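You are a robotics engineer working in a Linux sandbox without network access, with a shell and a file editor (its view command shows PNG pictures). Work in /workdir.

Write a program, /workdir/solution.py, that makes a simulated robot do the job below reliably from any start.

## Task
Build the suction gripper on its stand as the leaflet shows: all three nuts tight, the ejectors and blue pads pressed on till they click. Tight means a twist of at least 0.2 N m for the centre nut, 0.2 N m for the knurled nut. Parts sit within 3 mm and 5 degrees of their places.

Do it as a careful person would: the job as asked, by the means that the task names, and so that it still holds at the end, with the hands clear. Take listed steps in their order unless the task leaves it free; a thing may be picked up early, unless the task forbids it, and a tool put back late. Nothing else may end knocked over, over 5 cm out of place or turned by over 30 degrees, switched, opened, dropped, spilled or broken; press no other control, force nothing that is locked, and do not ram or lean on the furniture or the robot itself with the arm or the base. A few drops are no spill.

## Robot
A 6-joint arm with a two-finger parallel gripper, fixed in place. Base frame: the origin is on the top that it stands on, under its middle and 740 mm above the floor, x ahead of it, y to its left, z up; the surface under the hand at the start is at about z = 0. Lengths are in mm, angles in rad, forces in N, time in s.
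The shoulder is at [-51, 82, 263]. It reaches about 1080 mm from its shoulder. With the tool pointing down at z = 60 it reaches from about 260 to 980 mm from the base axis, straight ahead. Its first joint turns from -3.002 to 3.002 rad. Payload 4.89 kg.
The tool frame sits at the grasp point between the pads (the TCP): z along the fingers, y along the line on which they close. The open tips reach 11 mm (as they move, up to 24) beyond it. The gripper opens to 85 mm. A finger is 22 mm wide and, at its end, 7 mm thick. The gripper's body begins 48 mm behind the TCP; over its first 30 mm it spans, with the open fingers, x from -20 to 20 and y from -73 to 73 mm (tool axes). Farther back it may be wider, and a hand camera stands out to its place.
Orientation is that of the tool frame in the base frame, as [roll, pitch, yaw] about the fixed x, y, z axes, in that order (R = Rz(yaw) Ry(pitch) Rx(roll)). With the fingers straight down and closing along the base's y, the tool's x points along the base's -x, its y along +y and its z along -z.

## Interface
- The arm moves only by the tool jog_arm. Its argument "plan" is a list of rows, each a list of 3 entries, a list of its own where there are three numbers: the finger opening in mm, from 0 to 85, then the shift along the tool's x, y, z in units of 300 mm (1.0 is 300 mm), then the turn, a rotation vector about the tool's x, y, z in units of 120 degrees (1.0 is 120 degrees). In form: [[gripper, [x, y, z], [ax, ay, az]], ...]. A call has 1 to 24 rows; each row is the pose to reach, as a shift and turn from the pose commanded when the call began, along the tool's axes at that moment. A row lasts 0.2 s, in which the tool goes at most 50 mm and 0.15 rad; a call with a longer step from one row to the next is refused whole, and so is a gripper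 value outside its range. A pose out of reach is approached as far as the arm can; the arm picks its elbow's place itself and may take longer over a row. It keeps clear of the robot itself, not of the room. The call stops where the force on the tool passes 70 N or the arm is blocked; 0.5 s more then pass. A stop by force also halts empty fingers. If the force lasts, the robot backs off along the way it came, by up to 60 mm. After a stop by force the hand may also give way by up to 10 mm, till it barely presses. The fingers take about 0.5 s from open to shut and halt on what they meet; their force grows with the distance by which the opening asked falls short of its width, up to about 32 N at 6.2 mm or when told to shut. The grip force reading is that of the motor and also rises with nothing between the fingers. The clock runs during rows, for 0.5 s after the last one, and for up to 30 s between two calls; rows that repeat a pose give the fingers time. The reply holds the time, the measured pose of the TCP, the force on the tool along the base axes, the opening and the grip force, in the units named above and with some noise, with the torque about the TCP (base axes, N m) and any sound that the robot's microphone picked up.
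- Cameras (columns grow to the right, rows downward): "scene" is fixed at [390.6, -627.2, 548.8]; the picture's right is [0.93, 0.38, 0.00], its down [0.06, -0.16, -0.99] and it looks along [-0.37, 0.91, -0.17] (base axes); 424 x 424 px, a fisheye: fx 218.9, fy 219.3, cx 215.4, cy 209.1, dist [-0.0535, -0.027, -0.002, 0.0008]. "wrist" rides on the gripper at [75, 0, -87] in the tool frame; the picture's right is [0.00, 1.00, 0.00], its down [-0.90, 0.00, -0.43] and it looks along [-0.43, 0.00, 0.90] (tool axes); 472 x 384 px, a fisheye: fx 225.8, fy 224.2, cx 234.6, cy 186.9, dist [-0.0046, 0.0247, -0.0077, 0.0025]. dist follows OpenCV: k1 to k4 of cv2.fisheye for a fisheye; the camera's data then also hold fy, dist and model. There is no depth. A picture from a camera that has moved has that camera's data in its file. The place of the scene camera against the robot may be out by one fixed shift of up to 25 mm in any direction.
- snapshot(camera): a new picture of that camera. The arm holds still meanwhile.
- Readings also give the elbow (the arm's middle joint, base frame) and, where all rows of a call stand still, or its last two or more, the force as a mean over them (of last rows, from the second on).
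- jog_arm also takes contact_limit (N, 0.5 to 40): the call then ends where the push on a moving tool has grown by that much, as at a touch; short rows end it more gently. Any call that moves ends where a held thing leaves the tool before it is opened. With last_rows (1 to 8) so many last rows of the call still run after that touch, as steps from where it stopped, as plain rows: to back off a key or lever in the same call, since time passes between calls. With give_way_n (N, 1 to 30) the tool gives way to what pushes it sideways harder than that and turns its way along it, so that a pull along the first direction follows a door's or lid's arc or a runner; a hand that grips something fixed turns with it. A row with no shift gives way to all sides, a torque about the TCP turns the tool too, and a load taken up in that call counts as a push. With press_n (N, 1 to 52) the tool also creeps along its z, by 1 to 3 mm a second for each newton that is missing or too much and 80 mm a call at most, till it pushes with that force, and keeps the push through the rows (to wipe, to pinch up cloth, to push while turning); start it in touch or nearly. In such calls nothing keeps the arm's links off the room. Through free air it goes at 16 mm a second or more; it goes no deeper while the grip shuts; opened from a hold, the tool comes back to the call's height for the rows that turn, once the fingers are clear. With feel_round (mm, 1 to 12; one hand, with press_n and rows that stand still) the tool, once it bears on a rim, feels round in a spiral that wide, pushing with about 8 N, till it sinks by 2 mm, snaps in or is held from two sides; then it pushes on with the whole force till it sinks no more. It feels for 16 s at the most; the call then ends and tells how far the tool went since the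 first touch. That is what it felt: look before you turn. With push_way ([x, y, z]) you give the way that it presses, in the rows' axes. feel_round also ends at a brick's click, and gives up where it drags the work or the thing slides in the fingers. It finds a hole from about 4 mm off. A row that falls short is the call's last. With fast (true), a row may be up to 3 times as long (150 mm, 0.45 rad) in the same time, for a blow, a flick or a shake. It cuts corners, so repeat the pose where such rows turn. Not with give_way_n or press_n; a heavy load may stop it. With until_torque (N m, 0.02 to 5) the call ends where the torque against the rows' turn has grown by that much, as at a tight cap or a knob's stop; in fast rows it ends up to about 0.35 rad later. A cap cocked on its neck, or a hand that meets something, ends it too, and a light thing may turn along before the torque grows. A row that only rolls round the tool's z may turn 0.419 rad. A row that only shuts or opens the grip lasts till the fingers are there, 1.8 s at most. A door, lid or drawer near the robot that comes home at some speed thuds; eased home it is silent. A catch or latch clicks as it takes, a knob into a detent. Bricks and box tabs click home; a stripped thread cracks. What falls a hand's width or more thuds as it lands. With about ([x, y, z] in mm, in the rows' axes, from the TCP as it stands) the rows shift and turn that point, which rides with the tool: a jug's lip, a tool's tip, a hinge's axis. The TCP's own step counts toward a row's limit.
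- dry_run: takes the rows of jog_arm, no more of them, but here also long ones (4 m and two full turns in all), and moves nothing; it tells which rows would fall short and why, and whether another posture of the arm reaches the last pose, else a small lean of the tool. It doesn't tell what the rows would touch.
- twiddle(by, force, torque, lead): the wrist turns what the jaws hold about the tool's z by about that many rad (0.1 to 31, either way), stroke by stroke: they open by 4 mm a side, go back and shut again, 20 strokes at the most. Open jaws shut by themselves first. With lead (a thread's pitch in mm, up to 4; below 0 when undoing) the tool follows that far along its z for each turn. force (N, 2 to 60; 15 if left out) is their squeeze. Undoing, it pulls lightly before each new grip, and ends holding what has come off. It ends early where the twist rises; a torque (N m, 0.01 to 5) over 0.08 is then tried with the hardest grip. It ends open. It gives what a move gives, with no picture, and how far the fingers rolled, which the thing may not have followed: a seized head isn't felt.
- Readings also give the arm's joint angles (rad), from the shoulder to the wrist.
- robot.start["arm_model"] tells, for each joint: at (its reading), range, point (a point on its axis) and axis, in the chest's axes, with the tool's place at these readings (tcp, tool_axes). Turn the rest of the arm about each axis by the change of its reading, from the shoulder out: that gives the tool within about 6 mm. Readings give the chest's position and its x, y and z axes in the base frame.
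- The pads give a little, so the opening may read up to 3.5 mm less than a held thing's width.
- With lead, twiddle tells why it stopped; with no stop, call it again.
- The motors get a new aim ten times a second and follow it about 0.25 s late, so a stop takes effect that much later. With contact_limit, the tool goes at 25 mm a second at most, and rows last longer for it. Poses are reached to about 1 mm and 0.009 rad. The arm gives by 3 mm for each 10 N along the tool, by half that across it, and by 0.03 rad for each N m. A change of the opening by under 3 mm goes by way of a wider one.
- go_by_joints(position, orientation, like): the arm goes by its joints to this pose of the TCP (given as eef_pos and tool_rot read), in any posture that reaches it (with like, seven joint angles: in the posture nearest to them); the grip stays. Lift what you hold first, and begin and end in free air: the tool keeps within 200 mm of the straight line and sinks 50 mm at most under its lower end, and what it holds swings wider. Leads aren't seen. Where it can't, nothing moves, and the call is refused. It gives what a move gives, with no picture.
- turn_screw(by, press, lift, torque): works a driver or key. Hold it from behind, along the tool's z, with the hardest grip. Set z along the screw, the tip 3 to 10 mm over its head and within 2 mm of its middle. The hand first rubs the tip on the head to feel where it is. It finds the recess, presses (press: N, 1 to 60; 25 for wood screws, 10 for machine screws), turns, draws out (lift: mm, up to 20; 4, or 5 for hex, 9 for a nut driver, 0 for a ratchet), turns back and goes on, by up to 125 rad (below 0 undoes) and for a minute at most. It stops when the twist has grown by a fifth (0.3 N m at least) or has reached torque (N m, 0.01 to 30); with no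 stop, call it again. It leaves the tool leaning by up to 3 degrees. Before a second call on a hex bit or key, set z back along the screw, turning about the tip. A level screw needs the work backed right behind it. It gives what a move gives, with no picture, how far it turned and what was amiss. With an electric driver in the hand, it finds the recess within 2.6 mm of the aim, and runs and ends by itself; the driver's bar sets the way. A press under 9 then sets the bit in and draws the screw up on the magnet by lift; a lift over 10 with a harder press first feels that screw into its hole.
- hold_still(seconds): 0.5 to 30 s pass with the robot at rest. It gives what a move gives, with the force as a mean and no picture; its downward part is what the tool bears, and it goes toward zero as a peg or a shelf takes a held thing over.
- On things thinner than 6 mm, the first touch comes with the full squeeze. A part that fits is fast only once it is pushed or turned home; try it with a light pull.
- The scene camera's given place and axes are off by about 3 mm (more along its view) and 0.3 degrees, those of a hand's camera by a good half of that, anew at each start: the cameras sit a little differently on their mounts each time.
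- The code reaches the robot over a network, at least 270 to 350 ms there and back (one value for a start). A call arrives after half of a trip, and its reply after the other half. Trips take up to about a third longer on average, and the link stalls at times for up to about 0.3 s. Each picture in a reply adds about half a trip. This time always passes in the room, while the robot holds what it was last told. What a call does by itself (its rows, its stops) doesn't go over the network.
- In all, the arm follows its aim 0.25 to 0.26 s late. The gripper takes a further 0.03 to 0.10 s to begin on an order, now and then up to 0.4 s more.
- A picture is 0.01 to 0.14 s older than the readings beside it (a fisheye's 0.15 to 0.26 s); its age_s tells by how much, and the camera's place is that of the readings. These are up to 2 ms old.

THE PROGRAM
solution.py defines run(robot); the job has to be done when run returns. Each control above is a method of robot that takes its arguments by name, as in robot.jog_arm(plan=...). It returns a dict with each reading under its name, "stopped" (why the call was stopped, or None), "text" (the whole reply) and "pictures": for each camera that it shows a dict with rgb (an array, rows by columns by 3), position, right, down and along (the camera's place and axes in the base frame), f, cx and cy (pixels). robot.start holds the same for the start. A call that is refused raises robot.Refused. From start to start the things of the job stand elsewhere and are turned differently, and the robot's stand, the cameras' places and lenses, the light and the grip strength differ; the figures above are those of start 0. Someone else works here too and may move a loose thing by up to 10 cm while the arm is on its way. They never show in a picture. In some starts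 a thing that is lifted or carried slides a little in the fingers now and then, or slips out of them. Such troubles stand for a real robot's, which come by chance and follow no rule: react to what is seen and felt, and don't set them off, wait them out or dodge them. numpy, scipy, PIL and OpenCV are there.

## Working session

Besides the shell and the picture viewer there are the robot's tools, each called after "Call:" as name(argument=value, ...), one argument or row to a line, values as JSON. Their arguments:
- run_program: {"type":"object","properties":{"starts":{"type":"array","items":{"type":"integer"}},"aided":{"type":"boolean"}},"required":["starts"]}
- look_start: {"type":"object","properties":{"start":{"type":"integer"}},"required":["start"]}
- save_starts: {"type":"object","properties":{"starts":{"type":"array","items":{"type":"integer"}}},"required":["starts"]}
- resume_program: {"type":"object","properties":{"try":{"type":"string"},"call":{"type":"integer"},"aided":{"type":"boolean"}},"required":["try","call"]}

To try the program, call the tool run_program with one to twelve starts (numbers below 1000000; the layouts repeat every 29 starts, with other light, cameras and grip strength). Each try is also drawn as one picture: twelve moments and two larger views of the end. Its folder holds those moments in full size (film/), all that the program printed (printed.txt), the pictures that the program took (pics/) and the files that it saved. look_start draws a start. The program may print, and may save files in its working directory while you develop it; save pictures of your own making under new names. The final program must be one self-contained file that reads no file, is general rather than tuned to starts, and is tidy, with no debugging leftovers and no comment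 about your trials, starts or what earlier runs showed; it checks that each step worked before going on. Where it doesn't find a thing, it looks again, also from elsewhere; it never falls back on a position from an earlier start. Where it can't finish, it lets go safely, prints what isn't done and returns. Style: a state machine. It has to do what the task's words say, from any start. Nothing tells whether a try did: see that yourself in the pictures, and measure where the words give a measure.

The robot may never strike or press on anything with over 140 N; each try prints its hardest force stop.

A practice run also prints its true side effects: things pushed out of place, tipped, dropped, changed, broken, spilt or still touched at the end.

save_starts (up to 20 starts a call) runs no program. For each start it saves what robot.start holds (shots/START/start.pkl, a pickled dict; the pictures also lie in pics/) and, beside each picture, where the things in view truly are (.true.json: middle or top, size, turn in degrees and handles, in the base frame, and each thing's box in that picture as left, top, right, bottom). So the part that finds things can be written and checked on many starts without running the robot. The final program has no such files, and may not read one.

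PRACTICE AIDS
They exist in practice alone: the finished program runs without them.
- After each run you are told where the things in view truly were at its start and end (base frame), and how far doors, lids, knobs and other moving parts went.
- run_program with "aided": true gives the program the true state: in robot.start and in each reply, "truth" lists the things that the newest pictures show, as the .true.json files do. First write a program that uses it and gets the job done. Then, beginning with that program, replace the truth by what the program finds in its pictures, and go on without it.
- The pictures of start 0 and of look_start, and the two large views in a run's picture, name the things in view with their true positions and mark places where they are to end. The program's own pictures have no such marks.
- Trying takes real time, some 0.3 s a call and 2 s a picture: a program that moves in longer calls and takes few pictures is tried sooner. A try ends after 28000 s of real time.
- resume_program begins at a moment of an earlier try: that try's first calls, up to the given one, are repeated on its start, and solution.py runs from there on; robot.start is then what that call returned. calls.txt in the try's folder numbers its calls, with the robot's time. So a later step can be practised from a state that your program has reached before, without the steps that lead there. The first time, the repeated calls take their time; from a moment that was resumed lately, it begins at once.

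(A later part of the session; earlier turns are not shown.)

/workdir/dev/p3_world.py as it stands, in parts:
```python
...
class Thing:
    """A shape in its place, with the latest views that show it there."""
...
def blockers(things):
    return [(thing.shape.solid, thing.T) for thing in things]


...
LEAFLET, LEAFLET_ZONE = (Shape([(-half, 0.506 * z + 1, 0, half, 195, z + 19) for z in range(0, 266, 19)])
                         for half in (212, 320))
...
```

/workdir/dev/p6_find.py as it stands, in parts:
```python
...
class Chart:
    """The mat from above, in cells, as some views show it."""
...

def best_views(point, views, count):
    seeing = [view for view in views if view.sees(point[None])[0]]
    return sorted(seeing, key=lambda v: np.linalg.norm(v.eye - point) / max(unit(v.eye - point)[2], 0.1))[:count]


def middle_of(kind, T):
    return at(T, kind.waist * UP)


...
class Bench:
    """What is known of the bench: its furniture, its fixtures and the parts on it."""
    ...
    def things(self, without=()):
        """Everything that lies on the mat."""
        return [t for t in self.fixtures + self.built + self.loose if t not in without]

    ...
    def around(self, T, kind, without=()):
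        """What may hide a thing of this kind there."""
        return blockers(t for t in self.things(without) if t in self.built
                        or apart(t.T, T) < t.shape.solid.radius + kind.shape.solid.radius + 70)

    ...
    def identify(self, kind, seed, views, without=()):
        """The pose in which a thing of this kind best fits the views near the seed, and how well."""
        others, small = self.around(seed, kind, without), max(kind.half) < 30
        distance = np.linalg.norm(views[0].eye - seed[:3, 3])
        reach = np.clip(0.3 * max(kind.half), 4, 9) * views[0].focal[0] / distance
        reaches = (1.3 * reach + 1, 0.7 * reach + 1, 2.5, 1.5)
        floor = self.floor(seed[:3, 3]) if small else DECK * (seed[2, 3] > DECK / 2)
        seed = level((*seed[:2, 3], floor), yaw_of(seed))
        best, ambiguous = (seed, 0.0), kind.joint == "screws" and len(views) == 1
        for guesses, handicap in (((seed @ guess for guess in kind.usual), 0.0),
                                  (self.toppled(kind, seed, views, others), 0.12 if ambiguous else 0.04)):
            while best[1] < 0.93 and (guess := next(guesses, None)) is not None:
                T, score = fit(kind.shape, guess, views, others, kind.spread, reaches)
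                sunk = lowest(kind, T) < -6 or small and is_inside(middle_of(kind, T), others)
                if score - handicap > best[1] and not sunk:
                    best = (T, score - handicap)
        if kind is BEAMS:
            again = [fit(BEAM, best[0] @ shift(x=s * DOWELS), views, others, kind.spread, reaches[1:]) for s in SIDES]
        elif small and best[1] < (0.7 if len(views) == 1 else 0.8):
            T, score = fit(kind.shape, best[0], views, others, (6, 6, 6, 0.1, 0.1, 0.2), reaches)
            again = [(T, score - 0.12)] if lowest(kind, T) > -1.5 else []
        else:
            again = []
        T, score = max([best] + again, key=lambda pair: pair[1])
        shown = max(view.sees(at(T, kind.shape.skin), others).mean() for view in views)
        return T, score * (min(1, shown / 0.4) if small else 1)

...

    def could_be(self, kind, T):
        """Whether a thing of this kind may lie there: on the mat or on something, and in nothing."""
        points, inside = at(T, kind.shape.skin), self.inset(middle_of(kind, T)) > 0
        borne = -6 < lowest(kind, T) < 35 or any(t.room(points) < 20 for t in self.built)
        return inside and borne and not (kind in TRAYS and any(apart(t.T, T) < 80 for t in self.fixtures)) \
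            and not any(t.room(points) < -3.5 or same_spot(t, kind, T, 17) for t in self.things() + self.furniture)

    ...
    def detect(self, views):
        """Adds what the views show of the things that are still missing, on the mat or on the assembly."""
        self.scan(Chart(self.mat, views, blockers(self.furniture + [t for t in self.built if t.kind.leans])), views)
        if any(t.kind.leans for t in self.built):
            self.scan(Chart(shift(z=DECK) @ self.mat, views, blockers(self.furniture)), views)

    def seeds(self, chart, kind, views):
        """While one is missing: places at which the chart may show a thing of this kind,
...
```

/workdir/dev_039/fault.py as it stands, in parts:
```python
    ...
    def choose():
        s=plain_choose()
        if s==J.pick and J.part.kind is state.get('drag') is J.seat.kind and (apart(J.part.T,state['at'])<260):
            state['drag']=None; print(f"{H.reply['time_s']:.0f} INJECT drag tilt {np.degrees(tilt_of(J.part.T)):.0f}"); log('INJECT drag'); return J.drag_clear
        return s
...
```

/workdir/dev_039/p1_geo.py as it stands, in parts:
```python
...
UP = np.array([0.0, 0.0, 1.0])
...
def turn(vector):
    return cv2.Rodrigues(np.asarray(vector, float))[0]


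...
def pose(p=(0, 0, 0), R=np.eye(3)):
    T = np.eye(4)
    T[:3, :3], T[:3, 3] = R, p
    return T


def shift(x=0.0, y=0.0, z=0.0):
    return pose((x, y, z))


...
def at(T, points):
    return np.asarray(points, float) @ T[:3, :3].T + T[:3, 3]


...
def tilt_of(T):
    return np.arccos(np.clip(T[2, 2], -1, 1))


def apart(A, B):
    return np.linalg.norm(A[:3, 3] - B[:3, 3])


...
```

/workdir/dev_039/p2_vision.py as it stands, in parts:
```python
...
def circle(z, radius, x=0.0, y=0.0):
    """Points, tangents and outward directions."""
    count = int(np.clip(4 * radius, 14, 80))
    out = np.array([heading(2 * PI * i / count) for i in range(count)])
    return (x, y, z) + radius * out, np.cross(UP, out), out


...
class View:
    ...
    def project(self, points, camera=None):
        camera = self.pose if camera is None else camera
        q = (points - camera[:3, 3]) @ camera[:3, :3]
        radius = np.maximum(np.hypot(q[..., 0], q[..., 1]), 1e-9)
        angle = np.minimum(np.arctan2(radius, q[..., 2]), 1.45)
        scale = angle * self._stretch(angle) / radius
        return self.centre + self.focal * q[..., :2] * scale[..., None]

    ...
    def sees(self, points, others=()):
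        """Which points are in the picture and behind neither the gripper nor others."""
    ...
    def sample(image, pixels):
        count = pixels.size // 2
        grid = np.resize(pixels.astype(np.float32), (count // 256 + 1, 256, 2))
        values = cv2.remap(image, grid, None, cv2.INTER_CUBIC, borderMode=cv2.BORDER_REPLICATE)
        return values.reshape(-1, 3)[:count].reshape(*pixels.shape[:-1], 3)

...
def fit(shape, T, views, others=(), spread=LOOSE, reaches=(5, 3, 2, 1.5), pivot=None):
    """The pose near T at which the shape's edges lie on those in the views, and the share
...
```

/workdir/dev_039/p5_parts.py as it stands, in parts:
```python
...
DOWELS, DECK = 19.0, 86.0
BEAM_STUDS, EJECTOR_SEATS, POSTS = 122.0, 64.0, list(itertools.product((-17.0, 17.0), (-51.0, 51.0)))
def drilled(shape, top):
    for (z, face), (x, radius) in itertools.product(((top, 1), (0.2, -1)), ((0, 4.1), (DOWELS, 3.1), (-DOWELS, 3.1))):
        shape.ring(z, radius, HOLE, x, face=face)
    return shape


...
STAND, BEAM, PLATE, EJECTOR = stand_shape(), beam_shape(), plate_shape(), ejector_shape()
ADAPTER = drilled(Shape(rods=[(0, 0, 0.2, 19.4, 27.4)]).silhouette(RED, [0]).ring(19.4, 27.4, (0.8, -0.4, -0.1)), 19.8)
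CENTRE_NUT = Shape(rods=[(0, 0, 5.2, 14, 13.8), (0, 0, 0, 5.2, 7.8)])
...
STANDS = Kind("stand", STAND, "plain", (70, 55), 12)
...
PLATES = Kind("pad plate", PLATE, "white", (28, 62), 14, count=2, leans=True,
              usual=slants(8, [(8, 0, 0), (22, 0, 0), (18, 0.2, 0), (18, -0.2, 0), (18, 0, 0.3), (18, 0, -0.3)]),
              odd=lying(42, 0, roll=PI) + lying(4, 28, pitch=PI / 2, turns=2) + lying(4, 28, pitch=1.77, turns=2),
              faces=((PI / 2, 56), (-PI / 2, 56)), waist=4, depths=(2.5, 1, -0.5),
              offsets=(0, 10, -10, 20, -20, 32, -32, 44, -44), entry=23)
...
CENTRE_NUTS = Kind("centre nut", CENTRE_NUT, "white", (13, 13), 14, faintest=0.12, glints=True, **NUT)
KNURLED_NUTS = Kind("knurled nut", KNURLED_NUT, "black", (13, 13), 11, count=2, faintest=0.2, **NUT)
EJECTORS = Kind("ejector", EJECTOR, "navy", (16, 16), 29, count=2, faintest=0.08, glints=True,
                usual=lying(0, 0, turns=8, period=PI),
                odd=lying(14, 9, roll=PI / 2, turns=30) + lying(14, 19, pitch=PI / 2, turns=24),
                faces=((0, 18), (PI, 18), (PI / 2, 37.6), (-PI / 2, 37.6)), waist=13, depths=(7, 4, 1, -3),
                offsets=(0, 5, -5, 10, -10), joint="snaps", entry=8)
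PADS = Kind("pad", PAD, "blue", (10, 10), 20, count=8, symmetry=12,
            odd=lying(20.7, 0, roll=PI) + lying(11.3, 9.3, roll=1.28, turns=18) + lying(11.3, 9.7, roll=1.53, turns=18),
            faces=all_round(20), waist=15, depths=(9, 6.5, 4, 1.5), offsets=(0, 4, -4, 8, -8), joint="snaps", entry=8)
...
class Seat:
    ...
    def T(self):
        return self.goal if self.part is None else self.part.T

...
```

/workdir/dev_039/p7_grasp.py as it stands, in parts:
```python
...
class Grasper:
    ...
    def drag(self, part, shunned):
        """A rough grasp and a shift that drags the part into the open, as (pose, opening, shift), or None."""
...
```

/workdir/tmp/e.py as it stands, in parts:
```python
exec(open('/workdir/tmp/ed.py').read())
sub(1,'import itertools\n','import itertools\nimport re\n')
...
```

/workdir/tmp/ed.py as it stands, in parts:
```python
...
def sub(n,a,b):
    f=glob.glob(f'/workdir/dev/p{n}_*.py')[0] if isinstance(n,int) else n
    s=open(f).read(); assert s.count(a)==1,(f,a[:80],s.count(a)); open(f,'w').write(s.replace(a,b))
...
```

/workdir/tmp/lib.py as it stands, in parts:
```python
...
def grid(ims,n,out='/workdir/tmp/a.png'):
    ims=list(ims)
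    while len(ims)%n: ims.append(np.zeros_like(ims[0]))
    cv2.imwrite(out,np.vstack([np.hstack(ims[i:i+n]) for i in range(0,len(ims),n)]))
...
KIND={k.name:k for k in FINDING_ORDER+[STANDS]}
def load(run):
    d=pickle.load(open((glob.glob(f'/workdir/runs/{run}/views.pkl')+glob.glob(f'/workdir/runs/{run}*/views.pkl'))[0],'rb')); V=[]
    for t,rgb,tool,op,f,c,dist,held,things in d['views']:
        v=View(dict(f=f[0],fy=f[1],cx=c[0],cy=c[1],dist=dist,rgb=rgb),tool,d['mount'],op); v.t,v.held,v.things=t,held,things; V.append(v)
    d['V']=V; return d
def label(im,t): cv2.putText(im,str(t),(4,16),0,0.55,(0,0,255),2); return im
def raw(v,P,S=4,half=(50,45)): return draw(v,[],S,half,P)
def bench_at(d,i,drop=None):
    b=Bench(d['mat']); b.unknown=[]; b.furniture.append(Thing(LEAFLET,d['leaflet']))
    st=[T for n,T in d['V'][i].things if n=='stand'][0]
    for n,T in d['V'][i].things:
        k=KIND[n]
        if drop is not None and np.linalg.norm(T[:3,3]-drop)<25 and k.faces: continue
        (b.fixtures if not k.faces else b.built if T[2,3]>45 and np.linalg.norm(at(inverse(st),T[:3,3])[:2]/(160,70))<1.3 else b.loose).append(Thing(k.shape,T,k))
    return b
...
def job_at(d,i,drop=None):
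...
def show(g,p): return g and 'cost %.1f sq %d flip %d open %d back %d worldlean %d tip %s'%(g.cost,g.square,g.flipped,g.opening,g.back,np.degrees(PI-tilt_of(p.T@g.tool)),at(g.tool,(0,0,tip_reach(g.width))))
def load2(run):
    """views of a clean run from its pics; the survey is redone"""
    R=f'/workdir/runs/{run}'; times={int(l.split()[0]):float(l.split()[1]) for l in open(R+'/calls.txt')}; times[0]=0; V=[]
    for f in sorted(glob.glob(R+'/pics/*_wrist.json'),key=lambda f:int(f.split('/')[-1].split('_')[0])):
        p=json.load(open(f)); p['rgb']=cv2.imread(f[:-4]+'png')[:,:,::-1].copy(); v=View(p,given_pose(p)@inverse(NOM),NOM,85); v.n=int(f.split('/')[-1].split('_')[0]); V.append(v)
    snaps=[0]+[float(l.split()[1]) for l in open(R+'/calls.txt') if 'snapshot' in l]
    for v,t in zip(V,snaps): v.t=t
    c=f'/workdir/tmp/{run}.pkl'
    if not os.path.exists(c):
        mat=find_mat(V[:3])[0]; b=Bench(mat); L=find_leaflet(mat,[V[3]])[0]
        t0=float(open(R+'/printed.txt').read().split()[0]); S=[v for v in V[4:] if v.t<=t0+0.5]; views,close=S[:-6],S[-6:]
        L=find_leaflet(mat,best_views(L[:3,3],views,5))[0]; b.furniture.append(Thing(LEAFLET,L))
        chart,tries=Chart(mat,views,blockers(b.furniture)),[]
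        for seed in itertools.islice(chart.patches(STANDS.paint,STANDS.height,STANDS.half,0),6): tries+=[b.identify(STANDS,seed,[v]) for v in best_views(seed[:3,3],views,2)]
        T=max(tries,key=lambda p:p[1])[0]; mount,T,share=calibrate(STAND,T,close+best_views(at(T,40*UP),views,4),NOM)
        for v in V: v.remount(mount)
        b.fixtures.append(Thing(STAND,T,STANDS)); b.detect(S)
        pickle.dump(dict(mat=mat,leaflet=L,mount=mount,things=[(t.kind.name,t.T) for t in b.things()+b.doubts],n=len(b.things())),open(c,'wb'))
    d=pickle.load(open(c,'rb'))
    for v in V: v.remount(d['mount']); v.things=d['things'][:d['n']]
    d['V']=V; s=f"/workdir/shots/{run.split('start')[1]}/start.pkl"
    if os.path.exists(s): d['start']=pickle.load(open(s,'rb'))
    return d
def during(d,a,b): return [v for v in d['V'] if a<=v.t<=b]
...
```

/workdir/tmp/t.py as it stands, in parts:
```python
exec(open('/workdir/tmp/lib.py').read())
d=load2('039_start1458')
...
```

```bash
cd /workdir && cat > tmp/reg.py <<'E'
exec(open('/workdir/tmp/lib.py').read())
orig=Bench.follow_shoved
def spy(self,kind,T,score,views):
    before={t:t.T for t in self.loose}; orig(self,kind,T,score,views)
    for t,S in before.items():
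        if t not in self.loose: print('   REMOVED',t.kind.name,S[:3,3],'by',kind.name,round(score,2))
        elif apart(S,t.T)>1.5: print('   moved',t.kind.name,S[:3,3],round(apart(S,t.T),1),'by',kind.name,round(score,2))
Bench.follow_shoved=spy
for r in sorted(glob.glob('/workdir/runs/03[678]*/views.pkl')):
    run=r.split('/')[-2]; d=load(run); t0=float(open(r.replace('views.pkl','printed.txt')).read().split()[0])
    S=[v for v in d['V'][4:] if v.t<=t0+0.5]; i=d['V'].index(S[-1])+1
    b=Bench(d['mat']); b.furniture.append(Thing(LEAFLET,d['leaflet'])); b.fixtures.append(Thing(STAND,[T for n,T in d['V'][i].things if n=='stand'][0],STANDS))
    b.detect(S); n=len(b.loose)
    for k in (CENTRE_NUTS,KNURLED_NUTS,EJECTORS,PADS): k.count+=1
    b.doubts=[]; b.detect(S)
    for k in (CENTRE_NUTS,KNURLED_NUTS,EJECTORS,PADS): k.count-=1
    print(run,n,len(b.loose),'was',sum(bool(KIND[n].faces) for n,T in d['V'][i].things),flush=True)
E
(OMP_NUM_THREADS=1 python3 tmp/reg.py > tmp/reg.txt 2>&1 &)
cat > tmp/v.py <<'E'
exec(open('/workdir/tmp/lib.py').read())
d=load('038_start1186'); V=during(d,640,760); P=np.array([275,430,110.])
V=[v for v in V if v.sees(P[None])[0]][:8]
grid([label(raw(v,P,2,(80,70)),'%.0f'%v.t) for v in V],4)
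E
OMP_NUM_THREADS=1 python3 tmp/v.py; grep -n "" runs/038_start1186/printed.txt | sed -n 8,20p | cut -c1-150
```

```text
(no output)
```

View /workdir/tmp/a.png

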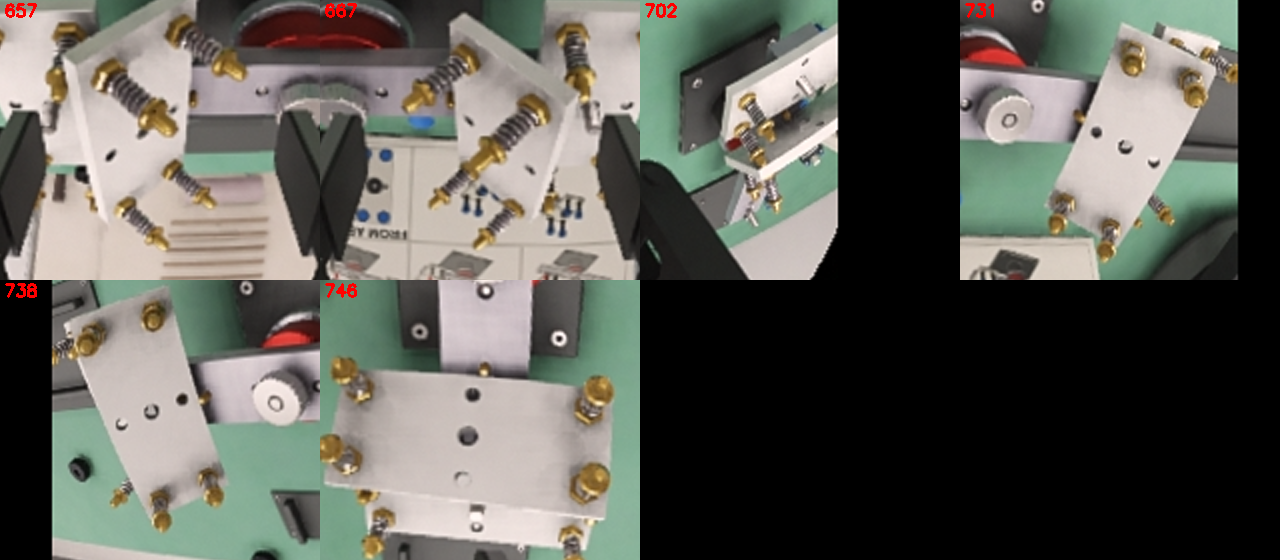

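```bash
cd /workdir && grep -n "class Outline" -A95 dev/p2_vision.py | cut -d- -f2- | sed -n 1,110p; cat tmp/reg.txt
```

```text
208:class Outline:
    """The edges of a shape that one view should show, and where it shows them."""

    def __init__(self, shape, T, view, others=()):
        rows = shape.edges(at(inverse(T), view.eye), 1 / view.focal[0])
        rows = rows[view.sees(at(T, rows[:, :3]), [(shape.solid, T), *others])]
        self.view, self.points, self.cues, self.due = view, rows[:, :3], rows[:, 9:12], rows[:, 12] > 0
        self.pixels = view.project(at(T, self.points))
        along = unit(view.project(at(T, self.points + 0.2 * rows[:, 3:6])) - self.pixels)
        out = view.project(at(T, self.points + 0.2 * rows[:, 6:9])) - self.pixels
        normals = along[:, ::-1] * (1, -1)
        self.normals = normals * np.where((normals * out).sum(1) < 0, -1, 1)[:, None]
        self.found, self.weights = self.pixels, np.zeros(len(rows))

    def search(self, reach):
        """Looks that many pixels to each side of every point for its edge."""
        if not len(self.points):
            return self
        pitch = 0.25 if reach < 2.5 else 0.5
        steps = np.arange(-reach - 0.5, reach + 0.51, pitch)
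        strength = self.view.contrast(self.pixels[:, None] + steps[:, None] * self.normals[:, None],
                                      self.normals, self.cues)
        before, here, after = strength[:, :-2], strength[:, 1:-1], strength[:, 2:]
        peaks = np.where((here >= before) & (here > after), np.maximum(here, 0), 0)
        best = (peaks * np.exp(-0.7 * (steps[1:-1] / reach) ** 2)).argmax(1)
        rows = np.arange(len(best))
        before, here, after = before[rows, best], here[rows, best], after[rows, best]
        fine = np.clip(0.5 * (after - before) / np.maximum(2 * here - before - after, 1e-6), -1, 1)
        self.found = self.pixels + (steps[1:-1][best] + pitch * fine)[:, None] * self.normals
        self.weights = np.clip((peaks[rows, best] - 2.5) / 8, 0, 1)
        return self

    def best_shift(self, reach):
        """The share of the outline that meets edges at the best shift within reach, and that shift in pixels."""
        steps = np.arange(-reach, reach + 1, 1.5)
        shifts, due = np.stack(np.meshgrid(steps, steps), -1).reshape(-1, 2), np.flatnonzero(self.due)[::2]
        if len(due) < 6:
            return 0.0, shifts[0]
        strength = self.view.contrast(self.pixels[due, None] + shifts, self.normals[due], self.cues[due])
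        shares = np.clip(strength / 10, -0.3, 1).sum(0) / max(len(due), 12)
        return shares.max(), shifts[shares.argmax()]

    def misses(self, T, camera=None):
        return ((self.view.project(at(T, self.points), camera) - self.found) * self.normals).sum(-1)

    def slopes(self, T, pivot):
        """How the misses change with each of the six steps of a pivot that carries T."""
        moved = np.array([at(pivot @ step @ inverse(pivot) @ T, self.points) for step in SMALL_STEPS])
        return ((self.view.project(moved) - self.pixels) * self.normals).sum(-1).T / SMALL


SMALL = FIXED = 1e-5
SMALL_STEPS = [nudged(np.eye(4), step) for step in SMALL * np.eye(6)]
LOOSE = np.array([20, 20, 20, 0.3, 0.3, 0.3])


def solve(misses, slopes, weights, scale, off, spread):
    """The step that best cancels the misses (pixels), discounting those beyond scale,
    for unknowns that stand at off and are expected within spread of zero."""
    stiffness = (0.5 / np.asarray(spread, float)) ** 2
    step = np.zeros(len(off))
    for _ in range(5):
        trust = weights / (1 + ((misses + slopes @ step) / scale) ** 2) ** 2
        step = -np.linalg.solve(slopes.T @ (trust[:, None] * slopes) + np.diag(stiffness),
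                                slopes.T @ (trust * misses) + stiffness * off)
    return step


def fit(shape, T, views, others=(), spread=LOOSE, reaches=(5, 3, 2, 1.5), pivot=None):
    """The pose near T at which the shape's edges lie on those in the views, and the share
    of its edges found there.  spread is the play in the axes of the pivot, level if not given."""
    pivot = anchor = level(T[:3, 3], yaw_of(T)) if pivot is None else pivot
    carried = inverse(pivot) @ T
    for reach in reaches:
        outlines = [Outline(shape, T, view, others).search(reach) for view in views]
        weights = np.concatenate([o.weights for o in outlines])
        if weights.sum() < 6:
            return T, 0.0
        misses = np.concatenate([o.misses(T) for o in outlines])
        slopes = np.vstack([o.slopes(T, pivot) for o in outlines])
        pivot = nudged(pivot, solve(misses, slopes, weights, 0.55 * reach, gap(anchor, pivot), spread))
        T = pivot @ carried
    hits = np.concatenate([(np.minimum(2 * o.weights, 1) * (np.abs(o.misses(T)) < 0.8))[o.due] for o in outlines])
    return T, hits.sum() / max(len(hits), 25)


def calibrate(shape, T, views, mount):
    """The camera's pose on the tool and the pose of a level shape, from views of it."""
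    first_mount, first_T = mount, T
    spread = np.array([5, 5, 6, 0.006, 0.006, 0.006, 20, 20, FIXED, FIXED, FIXED, 0.2])
    for reach in (8, 6, 4, 3, 2, 1.5, 1.5):
        outlines = [Outline(shape, T, view).search(reach) for view in views]
        misses = np.concatenate([o.misses(T) for o in outlines])
        by_mount = [np.concatenate([o.misses(T, o.view.pose @ step) for o in outlines]) for step in SMALL_STEPS]
        slopes = np.hstack([(np.array(by_mount) - misses).T / SMALL, np.vstack([o.slopes(T, T) for o in outlines])])
        weights = np.concatenate([o.weights for o in outlines])
```

```bash
cd /workdir && grep -n "def sample" -A14 dev/p2_vision.py | cut -d- -f2-;  grep -n "def project" -A12 dev/p2_vision.py | cut -d- -f2-; cat > tmp/v.py <<'E'
exec(open('/workdir/tmp/lib.py').read())
d=load('038_start1186'); V=during(d,654,1270); i=d['V'].index(V[0])
BRASS=np.array([(x,y,z) for x,y in POSTS for z in (11,35)])
def is_brass(c):
    r,g,b=np.moveaxis(c.astype(float),-1,0); return (g>1.35*b+6)&(r>g)&(r<1.7*g)
def propped(self,seed,views):
    random, spread = np.random.default_rng(0), np.array([25, 25, 15, 0.5, 0.5, 0.9])
    known=[at(t.T,BRASS) for t in self.things() if t.kind is PLATES]
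    maps=[]
    for view in views:
        plain=np.uint8(~is_brass(view.rgb))
        for P in np.reshape(known,(-1,3)):
            cv2.circle(plain,tuple(view.project(P).astype(int)),int(9*view.focal[0]/np.linalg.norm(view.eye-P)),1,-1)
        maps.append(cv2.distanceTransform(plain,cv2.DIST_L2,3)-cv2.distanceTransform(1-plain,cv2.DIST_L2,3))
    def cost(steps,cap):
        points=(BRASS-20*UP)@Rotation.from_rotvec(steps[:,3:]).inv().as_matrix()+steps[:,None,:3]
        return sum(np.minimum(view.sample(m,view.project(at(seed,points+35*UP))),cap).sum(-1) for view,m in zip(views,maps))
    steps=random.normal(size=(6000,6))*spread
    steps=steps[np.argsort(cost(steps,25))[:150]]
    for scale in 0.5*0.85**np.arange(14):
        tries=steps[:,None]+random.normal(size=(len(steps),20,6))*spread*scale*(np.arange(20)>0)[:,None]
        costs=cost(tries.reshape(-1,6),4+30*scale).reshape(len(steps),-1)
        steps=tries[np.arange(len(steps)),costs.argmin(1)]
    return [(c,seed@shift(z=35)@pose(s[:3],turn(s[3:]))@shift(z=-20)) for c,s in zip(np.sort(costs.min(1)),steps[np.argsort(costs.min(1))[:6]])]
for W in (V[:2],V[5:19],V[19:33]):
    b=bench_at(d,i); t0=time.time()
    ch=Chart(shift(z=DECK)@b.mat,W,blockers(b.furniture))
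    for seed,seeing,stray in itertools.islice(b.seeds(ch,PLATES,W),6):
        t1=time.time(); G=propped(b,seed,seeing); t2=time.time()
        F=[fit(PLATE,T,seeing,b.around(seed,PLATES),PLATES.spread,(8,5,2.5,1.5)) for c,T in G]; T,s=max(F,key=lambda p:p[1])
        print('  seed',seed[:3,3],[round(v.t) for v in seeing],[round(c) for c,_ in G],[round(float(s),2) for _,s in F],'->',middle_of(PLATES,T),round(np.degrees(tilt_of(T))),b.could_be(PLATES,T),round(t2-t1,2))
    print(time.time()-t0)
E
OMP_NUM_THREADS=1 python3 tmp/v.py; cat tmp/reg.txt
```

```text
192:    def sample(image, pixels):
        count = pixels.size // 2
        grid = np.resize(pixels.astype(np.float32), (count // 256 + 1, 256, 2))
        values = cv2.remap(image, grid, None, cv2.INTER_CUBIC, borderMode=cv2.BORDER_REPLICATE)
        return values.reshape(-1, 3)[:count].reshape(*pixels.shape[:-1], 3)

    def contrast(self, pixels, normals, cues):
        """Edge strength at pixels (n, m, 2) across normals (n, 2), in grey levels a pixel."""
        if self._slopes is None:
            smooth = cv2.GaussianBlur(self.rgb.astype(np.float32), (0, 0), 0.5)
            self._slopes = [cv2.Scharr(smooth, -1, *d, scale=1 / 32) for d in ((1, 0), (0, 1))]
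        slope = self.gain * sum(self.sample(s, pixels) * normals[:, None, i, None] for i, s in enumerate(self._slopes))
        return np.where(cues.any(1)[:, None], -np.einsum("nmc,nc->nm", slope, cues),
                        np.sqrt((slope ** 2).mean(2)))

156:    def project(self, points, camera=None):
        camera = self.pose if camera is None else camera
        q = (points - camera[:3, 3]) @ camera[:3, :3]
        radius = np.maximum(np.hypot(q[..., 0], q[..., 1]), 1e-9)
        angle = np.minimum(np.arctan2(radius, q[..., 2]), 1.45)
        scale = angle * self._stretch(angle) / radius
        return self.centre + self.focal * q[..., :2] * scale[..., None]

    def rays(self, pixels):
        xy = (np.asarray(pixels, float) - self.centre) / self.focal
        radius = angle = np.maximum(np.linalg.norm(xy, axis=-1, keepdims=True), 1e-9)
        for _ in range(8):
            angle = radius / self._stretch(angle)
036_start1160 8 8 was 16Traceback (most recent call last):
  File "/workdir/tmp/v.py", line 29, in <module>
    t1=time.time(); G=propped(b,seed,seeing); t2=time.time()
                      ~~~~~~~^^^^^^^^^^^^^^^
  File "/workdir/tmp/v.py", line 19, in propped
    steps=steps[np.argsort(cost(steps,25))[:150]]
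                           ~~~~^^^^^^^^^^
  File "/workdir/tmp/v.py", line 17, in cost
    return sum(np.minimum(view.sample(m,view.project(at(seed,points+35*UP))),cap).sum(-1) for view,m in zip(views,maps))
  File "/workdir/tmp/v.py", line 17, in <genexpr>
    return sum(np.minimum(view.sample(m,view.project(at(seed,points+35*UP))),cap).sum(-1) for view,m in zip(views,maps))
                          ~~~~~~~~~~~^^^^^^^^^^^^^^^^^^^^^^^^^^^^^^^^^^^^^^^
  File "<string>", line 483, in sample
ValueError: cannot reshape array of size 48128 into shape (3)
```

```bash
cd /workdir && pkill -f tmp/reg.py; cat tmp/reg.txt; head -2 runs/036_start1160/printed.txt; sed -n 1,53p dev/dbg.py | cut -c1-220 | grep -n "look\|views"; sed -i 's/maps.append(cv2.distanceTransform(plain,cv2.DIST_L2,3)-cv2.distanceTransform(1-plain,cv2.DIST_L2,3))/maps.append(np.dstack([cv2.distanceTransform(plain,cv2.DIST_L2,3)-cv2.distanceTransform(1-plain,cv2.DIST_L2,3)]*3))/; s/points+35\*UP))),cap)/points+35*UP)))[...,0],cap)/' tmp/v.py;  OMP_NUM_THREADS=1 python3 tmp/v.py
```

```text
036_start1160 8 8 was 16
036_start1161 11 11 was 16
603 put_aside: the pad plate slipped out of the fingers
680 pick: the pad plate slipped out of the fingers
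8:    J=Job(robot); H=J.hand; out=open('log.txt','w'); views=[]
23:    wrap_(H,'look',lambda v,b:(views.append((H.reply['time_s'],v.rgb,v.tool,v.opening,v.focal,v.centre,v.dist,J.held,[(t.kind.name,t.T) for t in J.bench.things()] if hasattr(J,'bench') else [])),log('    look',len(views)
53:        pickle.dump(dict(views=views,truths=truths,mount=H.mount,mat=J.bench.mat,leaflet=J.leaflet.T,start={k:v for k,v in robot.start.items() if k!='pictures'}),open('views.pkl','wb'))
  seed [287.43 414.3   86.17] [667, 657] [-48, -48, -44, -42, -42, -42] [0.86, 0.86, 0.86, 0.86, 0.86, 0.86] -> [269.32 420.23 105.45] 43 True 0.08
  seed [259.92 396.82  86.17] [657, 667] [-51, -46, -44, -44, -42, -42] [0.85, 0.85, 0.85, 0.85, 0.86, 0.85] -> [269.32 420.23 105.45] 43 True 0.08
  seed [262.45 436.81  86.17] [657, 667] [-50, -49, -46, -46, -46, -45] [0.86, 0.86, 0.86, 0.86, 0.16, 0.86] -> [269.32 420.23 105.45] 43 True 0.07
  seed [317.41 384.28  86.17] [667, 657] [-50, -48, -44, -32, -31, -22] [0.85, 0.86, 0.86, 0.86, 0.86, 0.86] -> [269.32 420.23 105.45] 43 True 0.08
  seed [227.41 384.34  86.17] [657, 667] [-44, -44, -43, -42, -40, -39] [0.86, 0.86, 0.86, 0.85, 0.86, 0.85] -> [269.32 420.23 105.45] 43 True 0.08
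  seed [294.95 446.79  86.17] [667, 657] [-45, -43, -43, -42, -41, -40] [0.86, 0.86, 0.86, 0.86, 0.86, 0.86] -> [269.32 420.23 105.45] 43 True 0.08
1.6677098274230957
  seed [275.05 589.31  86.17] [738, 731, 748] [72, 80, 81, 85, 85, 85] [0.14, 0.1, 0.18, 0.13, 0.1, 0.14] -> [267.08 516.98  98.66] 47 False 0.1
  seed [274.92 389.31  86.17] [746, 738, 731] [-37, -36, -35, -34, -33, -32] [0.66, 0.66, 0.66, 0.66, 0.66, 0.66] -> [269.69 419.31 103.96] 43 True 0.1
  seed [275.02 554.31  86.17] [738, 731] [38, 42, 44, 44, 45, 45] [0.11, 0.11, 0.15, 0.15, 0.16, 0.12] -> [252.92 523.55 105.47] 64 False 0.07
  seed [275.   519.31  86.17] [746, 738, 731] [-35, -33, -32, -26, -24, -23] [0.66, 0.66, 0.66, 0.66, 0.66, 0.66] -> [269.69 419.31 103.96] 43 True 0.1
1.5355842113494873
  seed [279.9  369.3   86.17] [848, 777, 810] [-24, -22, -21, -20, -18, -18] [0.93, 0.93, 0.93, 0.93, 0.93, 0.93] -> [269.41 419.91 105.01] 43 True 0.1
  seed [282.51 531.8   86.17] [851, 774, 814] [52, 55, 57, 57, 58, 58] [0.2, 0.28, 0.25, 0.32, 0.16, 0.3] -> [262.15 428.02  85.43] 29 False 0.11
  seed [282.52 551.8   86.17] [851, 774, 814] [36, 58, 58, 63, 65, 68] [0.29, 0.21, 0.17, 0.18, 0.12, 0.23] -> [257.62 405.98  96.89] 51 False 0.11
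  seed [282.49 509.3   86.17] [851, 774, 814] [36, 37, 40, 45, 49, 51] [0.25, 0.22, 0.85, 0.84, 0.25, 0.27] -> [269.73 420.35 105.15] 43 True 0.1
1.586836338043213
```

```bash
cd /workdir && grep -n "def beside" -A12 dev/p2_vision.py | cut -d- -f2-; python3 - <<'E'
exec(open('tmp/ed.py').read())
sub(2,'''        return values.reshape(-1, 3)[:count].reshape(*pixels.shape[:-1], 3)''','''        return values.reshape(-1, *image.shape[2:])[:count].reshape(pixels.shape[:-1] + image.shape[2:])''')
sub(5,'''ADAPTER = drilled(''','''BRASS = np.array([(x, y, z) for x, y in POSTS for z in (11, 35)])
ADAPTER = drilled(''')
sub(6,'''def best_views(point''','''def brass_distances(view, known):
    """How many pixels each pixel is outside the brass in a view, leaving out the brass at the known points."""
    red, green, blue = np.moveaxis(view.rgb.astype(float), -1, 0)
    brass = np.uint8((green > 1.35 * blue + 6) & (red > green) & (red < 1.7 * green))
    for point in known:
        radius = 9 * view.focal[0] / np.linalg.norm(view.eye - point)
        cv2.circle(brass, view.project(point).astype(int).tolist(), int(radius), 0, -1)
    return cv2.distanceTransform(1 - brass, cv2.DIST_L2, 3) - cv2.distanceTransform(brass, cv2.DIST_L2, 3)


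def best_views(point''')
sub(6,'''        for guesses, handicap in (((seed @ guess for guess in kind.usual), 0.0),
''','''        for guesses, handicap in (((seed @ guess for guess in kind.usual), 0.0),
                                  (self.by_the_posts(kind, seed, views), 0.02),
''')
sub(6,'''    def could_be(self, kind, T):''','''    def by_the_posts(self, kind, seed, views):
        """For a plate: the few poses near the seed, at any slant, in which its posts fall on brass in all views."""
        if kind is not PLATES:
            return
        known = [point for t in self.things() if t.kind is PLATES for point in at(t.T, BRASS)]
        maps = [(view, brass_distances(view, known)) for view in views]
        random, spread, middle = np.random.default_rng(0), np.array([25, 25, 15, 0.5, 0.5, 0.9]), seed @ shift(z=35)

        def misses(steps, cap):
            turned = (BRASS - 20 * UP) @ Rotation.from_rotvec(-steps[:, 3:]).as_matrix()
            points = at(middle, turned + steps[:, None, :3])
            return sum(np.minimum(view.sample(image, view.project(points)), cap).sum(1) for view, image in maps)

        steps = random.normal(size=(6000, 6)) * spread
        steps = steps[np.argsort(misses(steps, 25))[:150]]
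        for scale in 0.5 * 0.85 ** np.arange(14):
            tries = steps + np.sign(range(20))[:, None, None] * random.normal(size=(20, *steps.shape)) * spread * scale
            steps = tries[misses(tries.reshape(-1, 6), 4 + 30 * scale).reshape(20, -1).argmin(0), range(len(steps))]
        for step in steps[np.argsort(misses(steps, 5))[:4]]:
            yield middle @ pose(step[:3], turn(step[3:])) @ shift(z=-20)

    def could_be(self, kind, T):''')
E
cat > tmp/v.py <<'E'
exec(open('/workdir/tmp/lib.py').read())
d=load('038_start1186'); V=during(d,654,1270); i=d['V'].index(V[0])
for W in (V[:2],V[5:19],V[19:33]):
    J=job_at(d,i); b=J.bench; t0=time.time(); b.detect(W)
    print([(t.kind.name,middle_of(t.kind,t.T),round(np.degrees(tilt_of(t.T)))) for t in b.loose+b.doubts if t.kind is PLATES],len(b.doubts),time.time()-t0)
t0=time.time(); s=J.choose(); print(s.__name__,J.part.kind.name,J.part.T[:3,3],show(J.grasp,J.part) if s.__name__=='pick' else J.grasper.drag(J.part,[]),time.time()-t0)
E
sed -i "s/; t0=float(open(r.replace.*$//; s/S=\[v for v in d\['V'\]\[4:\] if v.t<=t0+0.5\]; i=d\['V'\].index(S\[-1\])+1/i=next(i for i,v in enumerate(d['V']) if v.things); S=d['V'][4:i]/" tmp/reg.py; (OMP_NUM_THREADS=1 python3 tmp/reg.py > tmp/reg.txt 2>&1 &) ; OMP_NUM_THREADS=1 python3 tmp/v.py; sleep 60; cat tmp/reg.txt; cat dev/fault.py | cut -c1-200 | head -60
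```

```text
144:    def beside(self, others):
        """A mask of the pixels that show none of these."""
        mask = np.ones(self.rgb.shape[:2], np.uint8)
        for solid, T in others:
            for skin in solid.skins(20):
                cv2.fillConvexPoly(mask, cv2.convexHull(np.int32(self.project(at(T, skin)) + 0.5)), 0)
        return mask

    def _stretch(self, angle):
        square, k = angle * angle, self.dist
        return 1 + square * (k[0] + square * (k[1] + square * (k[2] + square * k[3])))

    def project(self, points, camera=None):
[('pad plate', array([269.32, 420.23, 105.45]), 43)] 0 8.457252740859985
[('pad plate', array([269.68, 419.3 , 103.96]), 43), ('pad plate', array([269.68, 419.31, 103.96]), 43)] 2 12.335878610610962
[('pad plate', array([269.41, 419.91, 105.01]), 43), ('pad plate', array([491.21, 706.18,  60.38]), 56), ('pad plate', array([505.98, 711.84,  38.3 ]), 56), ('pad plate', array([507.11, 681.  ,  36.61]), 56)] 3 12.652943849563599
pick pad plate [269.55 417.18 102.09] cost 4.3 sq 0 flip 0 open 20 back 48 worldlean 47 tip [-15.58   0.61   4.  ] 0.470379114151001
036_start1160 16 16 was 17
036_start1161 15 15 was 16


# ======== development only
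import pickle, time as _time
STD=('time_s','eef_pos','tool_rot','wrist_force','mean force','moment','width','grip_force','joint angles','elbow','joints allow a turn about the tool\'s z of','chest position','chest axes')
FAULTS=dict(slip=0.12,most=3,flip=0.05,drag=0.15)
def run(robot):
    np.set_printoptions(precision=2,suppress=True,linewidth=200)
    J=Job(robot); H=J.hand; out=open('log.txt','w'); views=[]
    def log(*a): print(f"{H.reply['time_s']:7.1f}",*a,file=out,flush=True)
    def G(g): return np.r_[g[:3],np.degrees(g[3:])]
    def wrap_(obj,name,after,before=None):
        f=getattr(obj,name)
        def g(*a,**k):
            b=before(*a,**k) if before else None
            r=f(*a,**k); after(r,b,*a,**k); return r
        g.__name__=name; setattr(obj,name,g)
    def extra(r): return [l[:110] for l in r['text'].splitlines() if l.split(':')[0] not in STD]
    def noted(r,b,reply,**k):
        e=[l for l in extra(reply) if 'changed by as much' not in l and 'stops so far' not in l and 'hardest press' not in l]
        if 'leant' in reply.get('text',''): print(f"{H.reply['time_s']:.0f}",'LEANT',e[0])
        if e: log('    reply',e)
    wrap_(H,'note',noted)
    wrap_(H,'look',lambda v,b:(views.append((H.reply['time_s'],v.rgb,v.tool,v.opening,v.focal,v.centre,v.dist,J.held,[(t.kind.name,t.T) for t in J.bench.things()] if hasattr(J,'bench') else [])),log('
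    J.say=lambda t:(log('SAY',t),None if t.endswith(' is on') or t.startswith('found') or t.startswith('put the') else print(f"{H.reply['time_s']:.0f}",t[:70]))
    truths=[]
    def snap_(camera,f=robot.snapshot):
        r=f(camera=camera); truths.append(r.get('truth')); return r
    robot.snapshot=snap_
    wrap_(J,'plan',lambda r,b,part,aside:log('plan',part.kind.name,part.T[:3,3],'tilt',round(np.degrees(tilt_of(part.T))),'aside',aside,r and ('cost %.1f sq %d flip %d open %d back %d worldlean %d'%(J
    wrap_(J,'measure_hold',lambda r,b,**k:log('  hold q %.2f'%r[1],'change',G(gap(inverse(b),inverse(J.held))),'mid',middle_of(J.part.kind,J.held),'w',H.width),lambda **k:J.held)
    def pressed(r,b,force,rows,**k):
        s=J.seat
        if J.held is not None:
            g=G(gap(s.goal,H.T@J.held)); g[5]=wrap(g[5],360/s.kind.symmetry); T=H.T@J.held
            log('  press',force,k,'off',g[:3],'tilt %.1f yaw %.1f'%(np.degrees(tilt_of(T)),wrap(np.degrees(yaw_of(T)-yaw_of(s.goal)),360/s.kind.symmetry)),'F',s.goal[:3,:3].T@np.array(H.reply.get('mea
        else: log('  press',force,'tool',at(inverse(s.goal),H.T[:3,3]),np.array(H.reply.get('mean force',H.reply['wrist_force']),float))
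    wrap_(H,'press',pressed)
    wrap_(H,'settle',lambda r,b,T,tol:log('  settle',G(gap(T,H.T)),'%.1f s'%(H.reply['time_s']-b)),lambda *a:H.reply['time_s'])
    wrap_(H,'feel',lambda r,b,T,*l:log('  feel touched' if r else '  feel',gap(T,H.T)[:3]))
    wrap_(H,'grip',lambda r,b,o:log('  grip',round(o,1),H.width,np.array(H.reply.get('mean force',H.reply['wrist_force']),float)) if J.grasp and o<J.grasp.width-5 else None)
    wrap_(H,'twiddle',lambda r,b,by,**k:log('  twiddle',round(by,1),'tool',at(inverse(J.seat.goal),H.T[:3,3]),'w',H.width))
    wrap_(J,'seen_at_seat',lambda r,b:log('  height',None if r is None else round(gap(J.seat.goal,r)[2],2),'' if r is None else G(gap(J.seat.goal,r)),'checking' if J.seat.part is None else ''))
    wrap_(J,'measure_built',lambda r,b:log('  built',[(s.kind.name,G(gap(s.goal,s.T))) for s in J.seats if s.kind.leans and s.done]))
    def surveyed(r,b):
        log('mount',H.mount[:3,3],'stand',J.bench.fixtures[0].T[:3,3],np.degrees(yaw_of(J.bench.fixtures[0].T)),[t.kind.name for t in J.bench.fixtures])
        wrap_(J.grasper,'drag',lambda r,b,part,sh:log('drag',part.kind.name,part.T[:3,3],round(np.degrees(tilt_of(part.T))),r and (round(180-np.degrees(tilt_of(r[0]))),r[1],r[2],at(inverse(part.T)@r[0
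        wrap_(J.bench,'refresh',lambda r,b,part,v:log('  refresh',r,G(gap(b,part.T))),lambda part,v:part.T)
        wrap_(J.bench,'detect',lambda r,b,v:log('  detect',len(v),[(t.kind.name,t.T[:3,3],round(np.degrees(tilt_of(t.T)))) for t in J.bench.loose if t not in b]),lambda v:list(J.bench.loose))
    wrap_(J,'survey',surveyed)
    rnd=np.random.default_rng(int(np.asarray(robot.start['pictures']['wrist']['rgb']).sum())%100003)
    plain_travel,plain_put_on,plain_rests=J.travel,J.put_on,ways_to_rest
    state=dict(slips=0,flipped=set(),over=0)
    def drop():
        o=H.opening; H.opening=min(85,J.grasp.width+22); H.follow([H.aim]*3); H.opening=o; H.follow([H.aim]*3)
    def travel(T,way=None):
        if J.held is not None and state['slips']<FAULTS['most'] and rnd.random()<FAULTS['slip']:
            way=way or J.way_to(T)
            if way:
                k=min(len(way),1+int(rnd.random()*len(way)*1.3)); H.follow(way[:k]); J.check_hold(); state['slips']+=1
```

```bash
cd /workdir && sed -n 60,103p dev/fault.py | cut -c1-220; cat tmp/reg.txt
```

```text
                k=min(len(way),1+int(rnd.random()*len(way)*1.3)); H.follow(way[:k]); J.check_hold(); state['slips']+=1
                P=at(inverse(J.bench.fixtures[0].T),(H.T@J.held)[:3,3])
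                print(f"{H.reply['time_s']:.0f} INJECT {J.part.kind.name} at {np.round(P)}"); log('INJECT',J.part.kind.name,P)
                drop(); J.check_hold(); raise Setback('still held after the injected slip')
        return plain_travel(T,way)
    J.travel=travel
    def put_on():
        k=J.part.kind
        if k.leans and k.name not in state['flipped'] and rnd.random()<FAULTS['flip']:
            state['flipped'].add(k.name)
            with J.arm.posture(J.arm.flipped): spot=J.free_spot(J.part,J.grasp,J.held)
            for z,s in itertools.product((85,110),(1,-1)):
                if spot is None: break
                T=shift(z=z)@spot@inverse(J.held)@spin(x=s*1.4); way=J.planner.free(T,J.riding(),J.bench.obstacles(),12) and J.way_to(T)
                if way:
                    plain_travel(T,way); print(f"{H.reply['time_s']:.0f} INJECT flip {k.name}"); log('INJECT flip')
                    state['over']=k is PLATES and rnd.random()<0.6
                    drop(); J.check_hold()
        return plain_put_on()
    J.put_on=put_on
    def rests(kind,T,frame,sideways):
        if state['over'] and kind is PLATES and tilt_of(T)>TOPPLED and not sideways:
            yield 1.0,[pose(R=turn(s*2.5*frame[:3,0])) for s in SIDES]
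        else: yield from plain_rests(kind,T,frame,sideways)
    globals()['ways_to_rest']=rests
    plain_choose,plain_check=J.choose,J.check_hold
    def check_hold():
        try: plain_check()
        except Setback: state['drag']=J.part.kind if rnd.random()<FAULTS['drag'] else None; state['at']=H.T; raise
    def choose():
        s=plain_choose()
        if s==J.pick and J.part.kind is state.get('drag') is J.seat.kind and (apart(J.part.T,state['at'])<260):
            state['drag']=None; print(f"{H.reply['time_s']:.0f} INJECT drag tilt {np.degrees(tilt_of(J.part.T)):.0f}"); log('INJECT drag'); return J.drag_clear
        return s
    J.choose,J.check_hold=choose,check_hold
    plain_let_go=J.let_go
    def let_go(*a):
        if J.part.kind is PLATES and tilt_of(H.T@J.held)>2: state['over']=0; print('INJECT over')
        plain_let_go(*a)
    J.let_go=let_go
    try: J.run()
    finally:
        log('cpu',_time.process_time())
        pickle.dump(dict(views=views,truths=truths,mount=H.mount,mat=J.bench.mat,leaflet=J.leaflet.T,start={k:v for k,v in robot.start.items() if k!='pictures'}),open('views.pkl','wb'))
036_start1160 16 16 was 17
036_start1161 15 15 was 16
```

```bash
cd /workdir; pgrep -af reg.py; sleep 150; cat tmp/reg.txt
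```

```text
036_start1160 16 16 was 17
036_start1161 15 15 was 16
036_start1162 17 17 was 17
036_start1163 17 17 was 17
036_start1164 16 16 was 17
036_start1165 17 17 was 17
036_start1166 16 16 was 16
036_start1167 17 17 was 17
036_start1168 17 17 was 17
036_start1169 11 11 was 12
```

```bash
cd /workdir && pkill -f tmp/reg.py; sed -i "s/^FAULTS=.*/FAULTS=dict(slip=0.2,most=4,flip=0.04,drag=0.05)/; s/rnd.random()<FAULTS\['slip'\]:/rnd.random()<FAULTS['slip']*(0.35 if J.part.kind is PADS else 1):/" dev/fault.py && ./mk.sh dev/fault.py
```

```text
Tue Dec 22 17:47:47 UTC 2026
```

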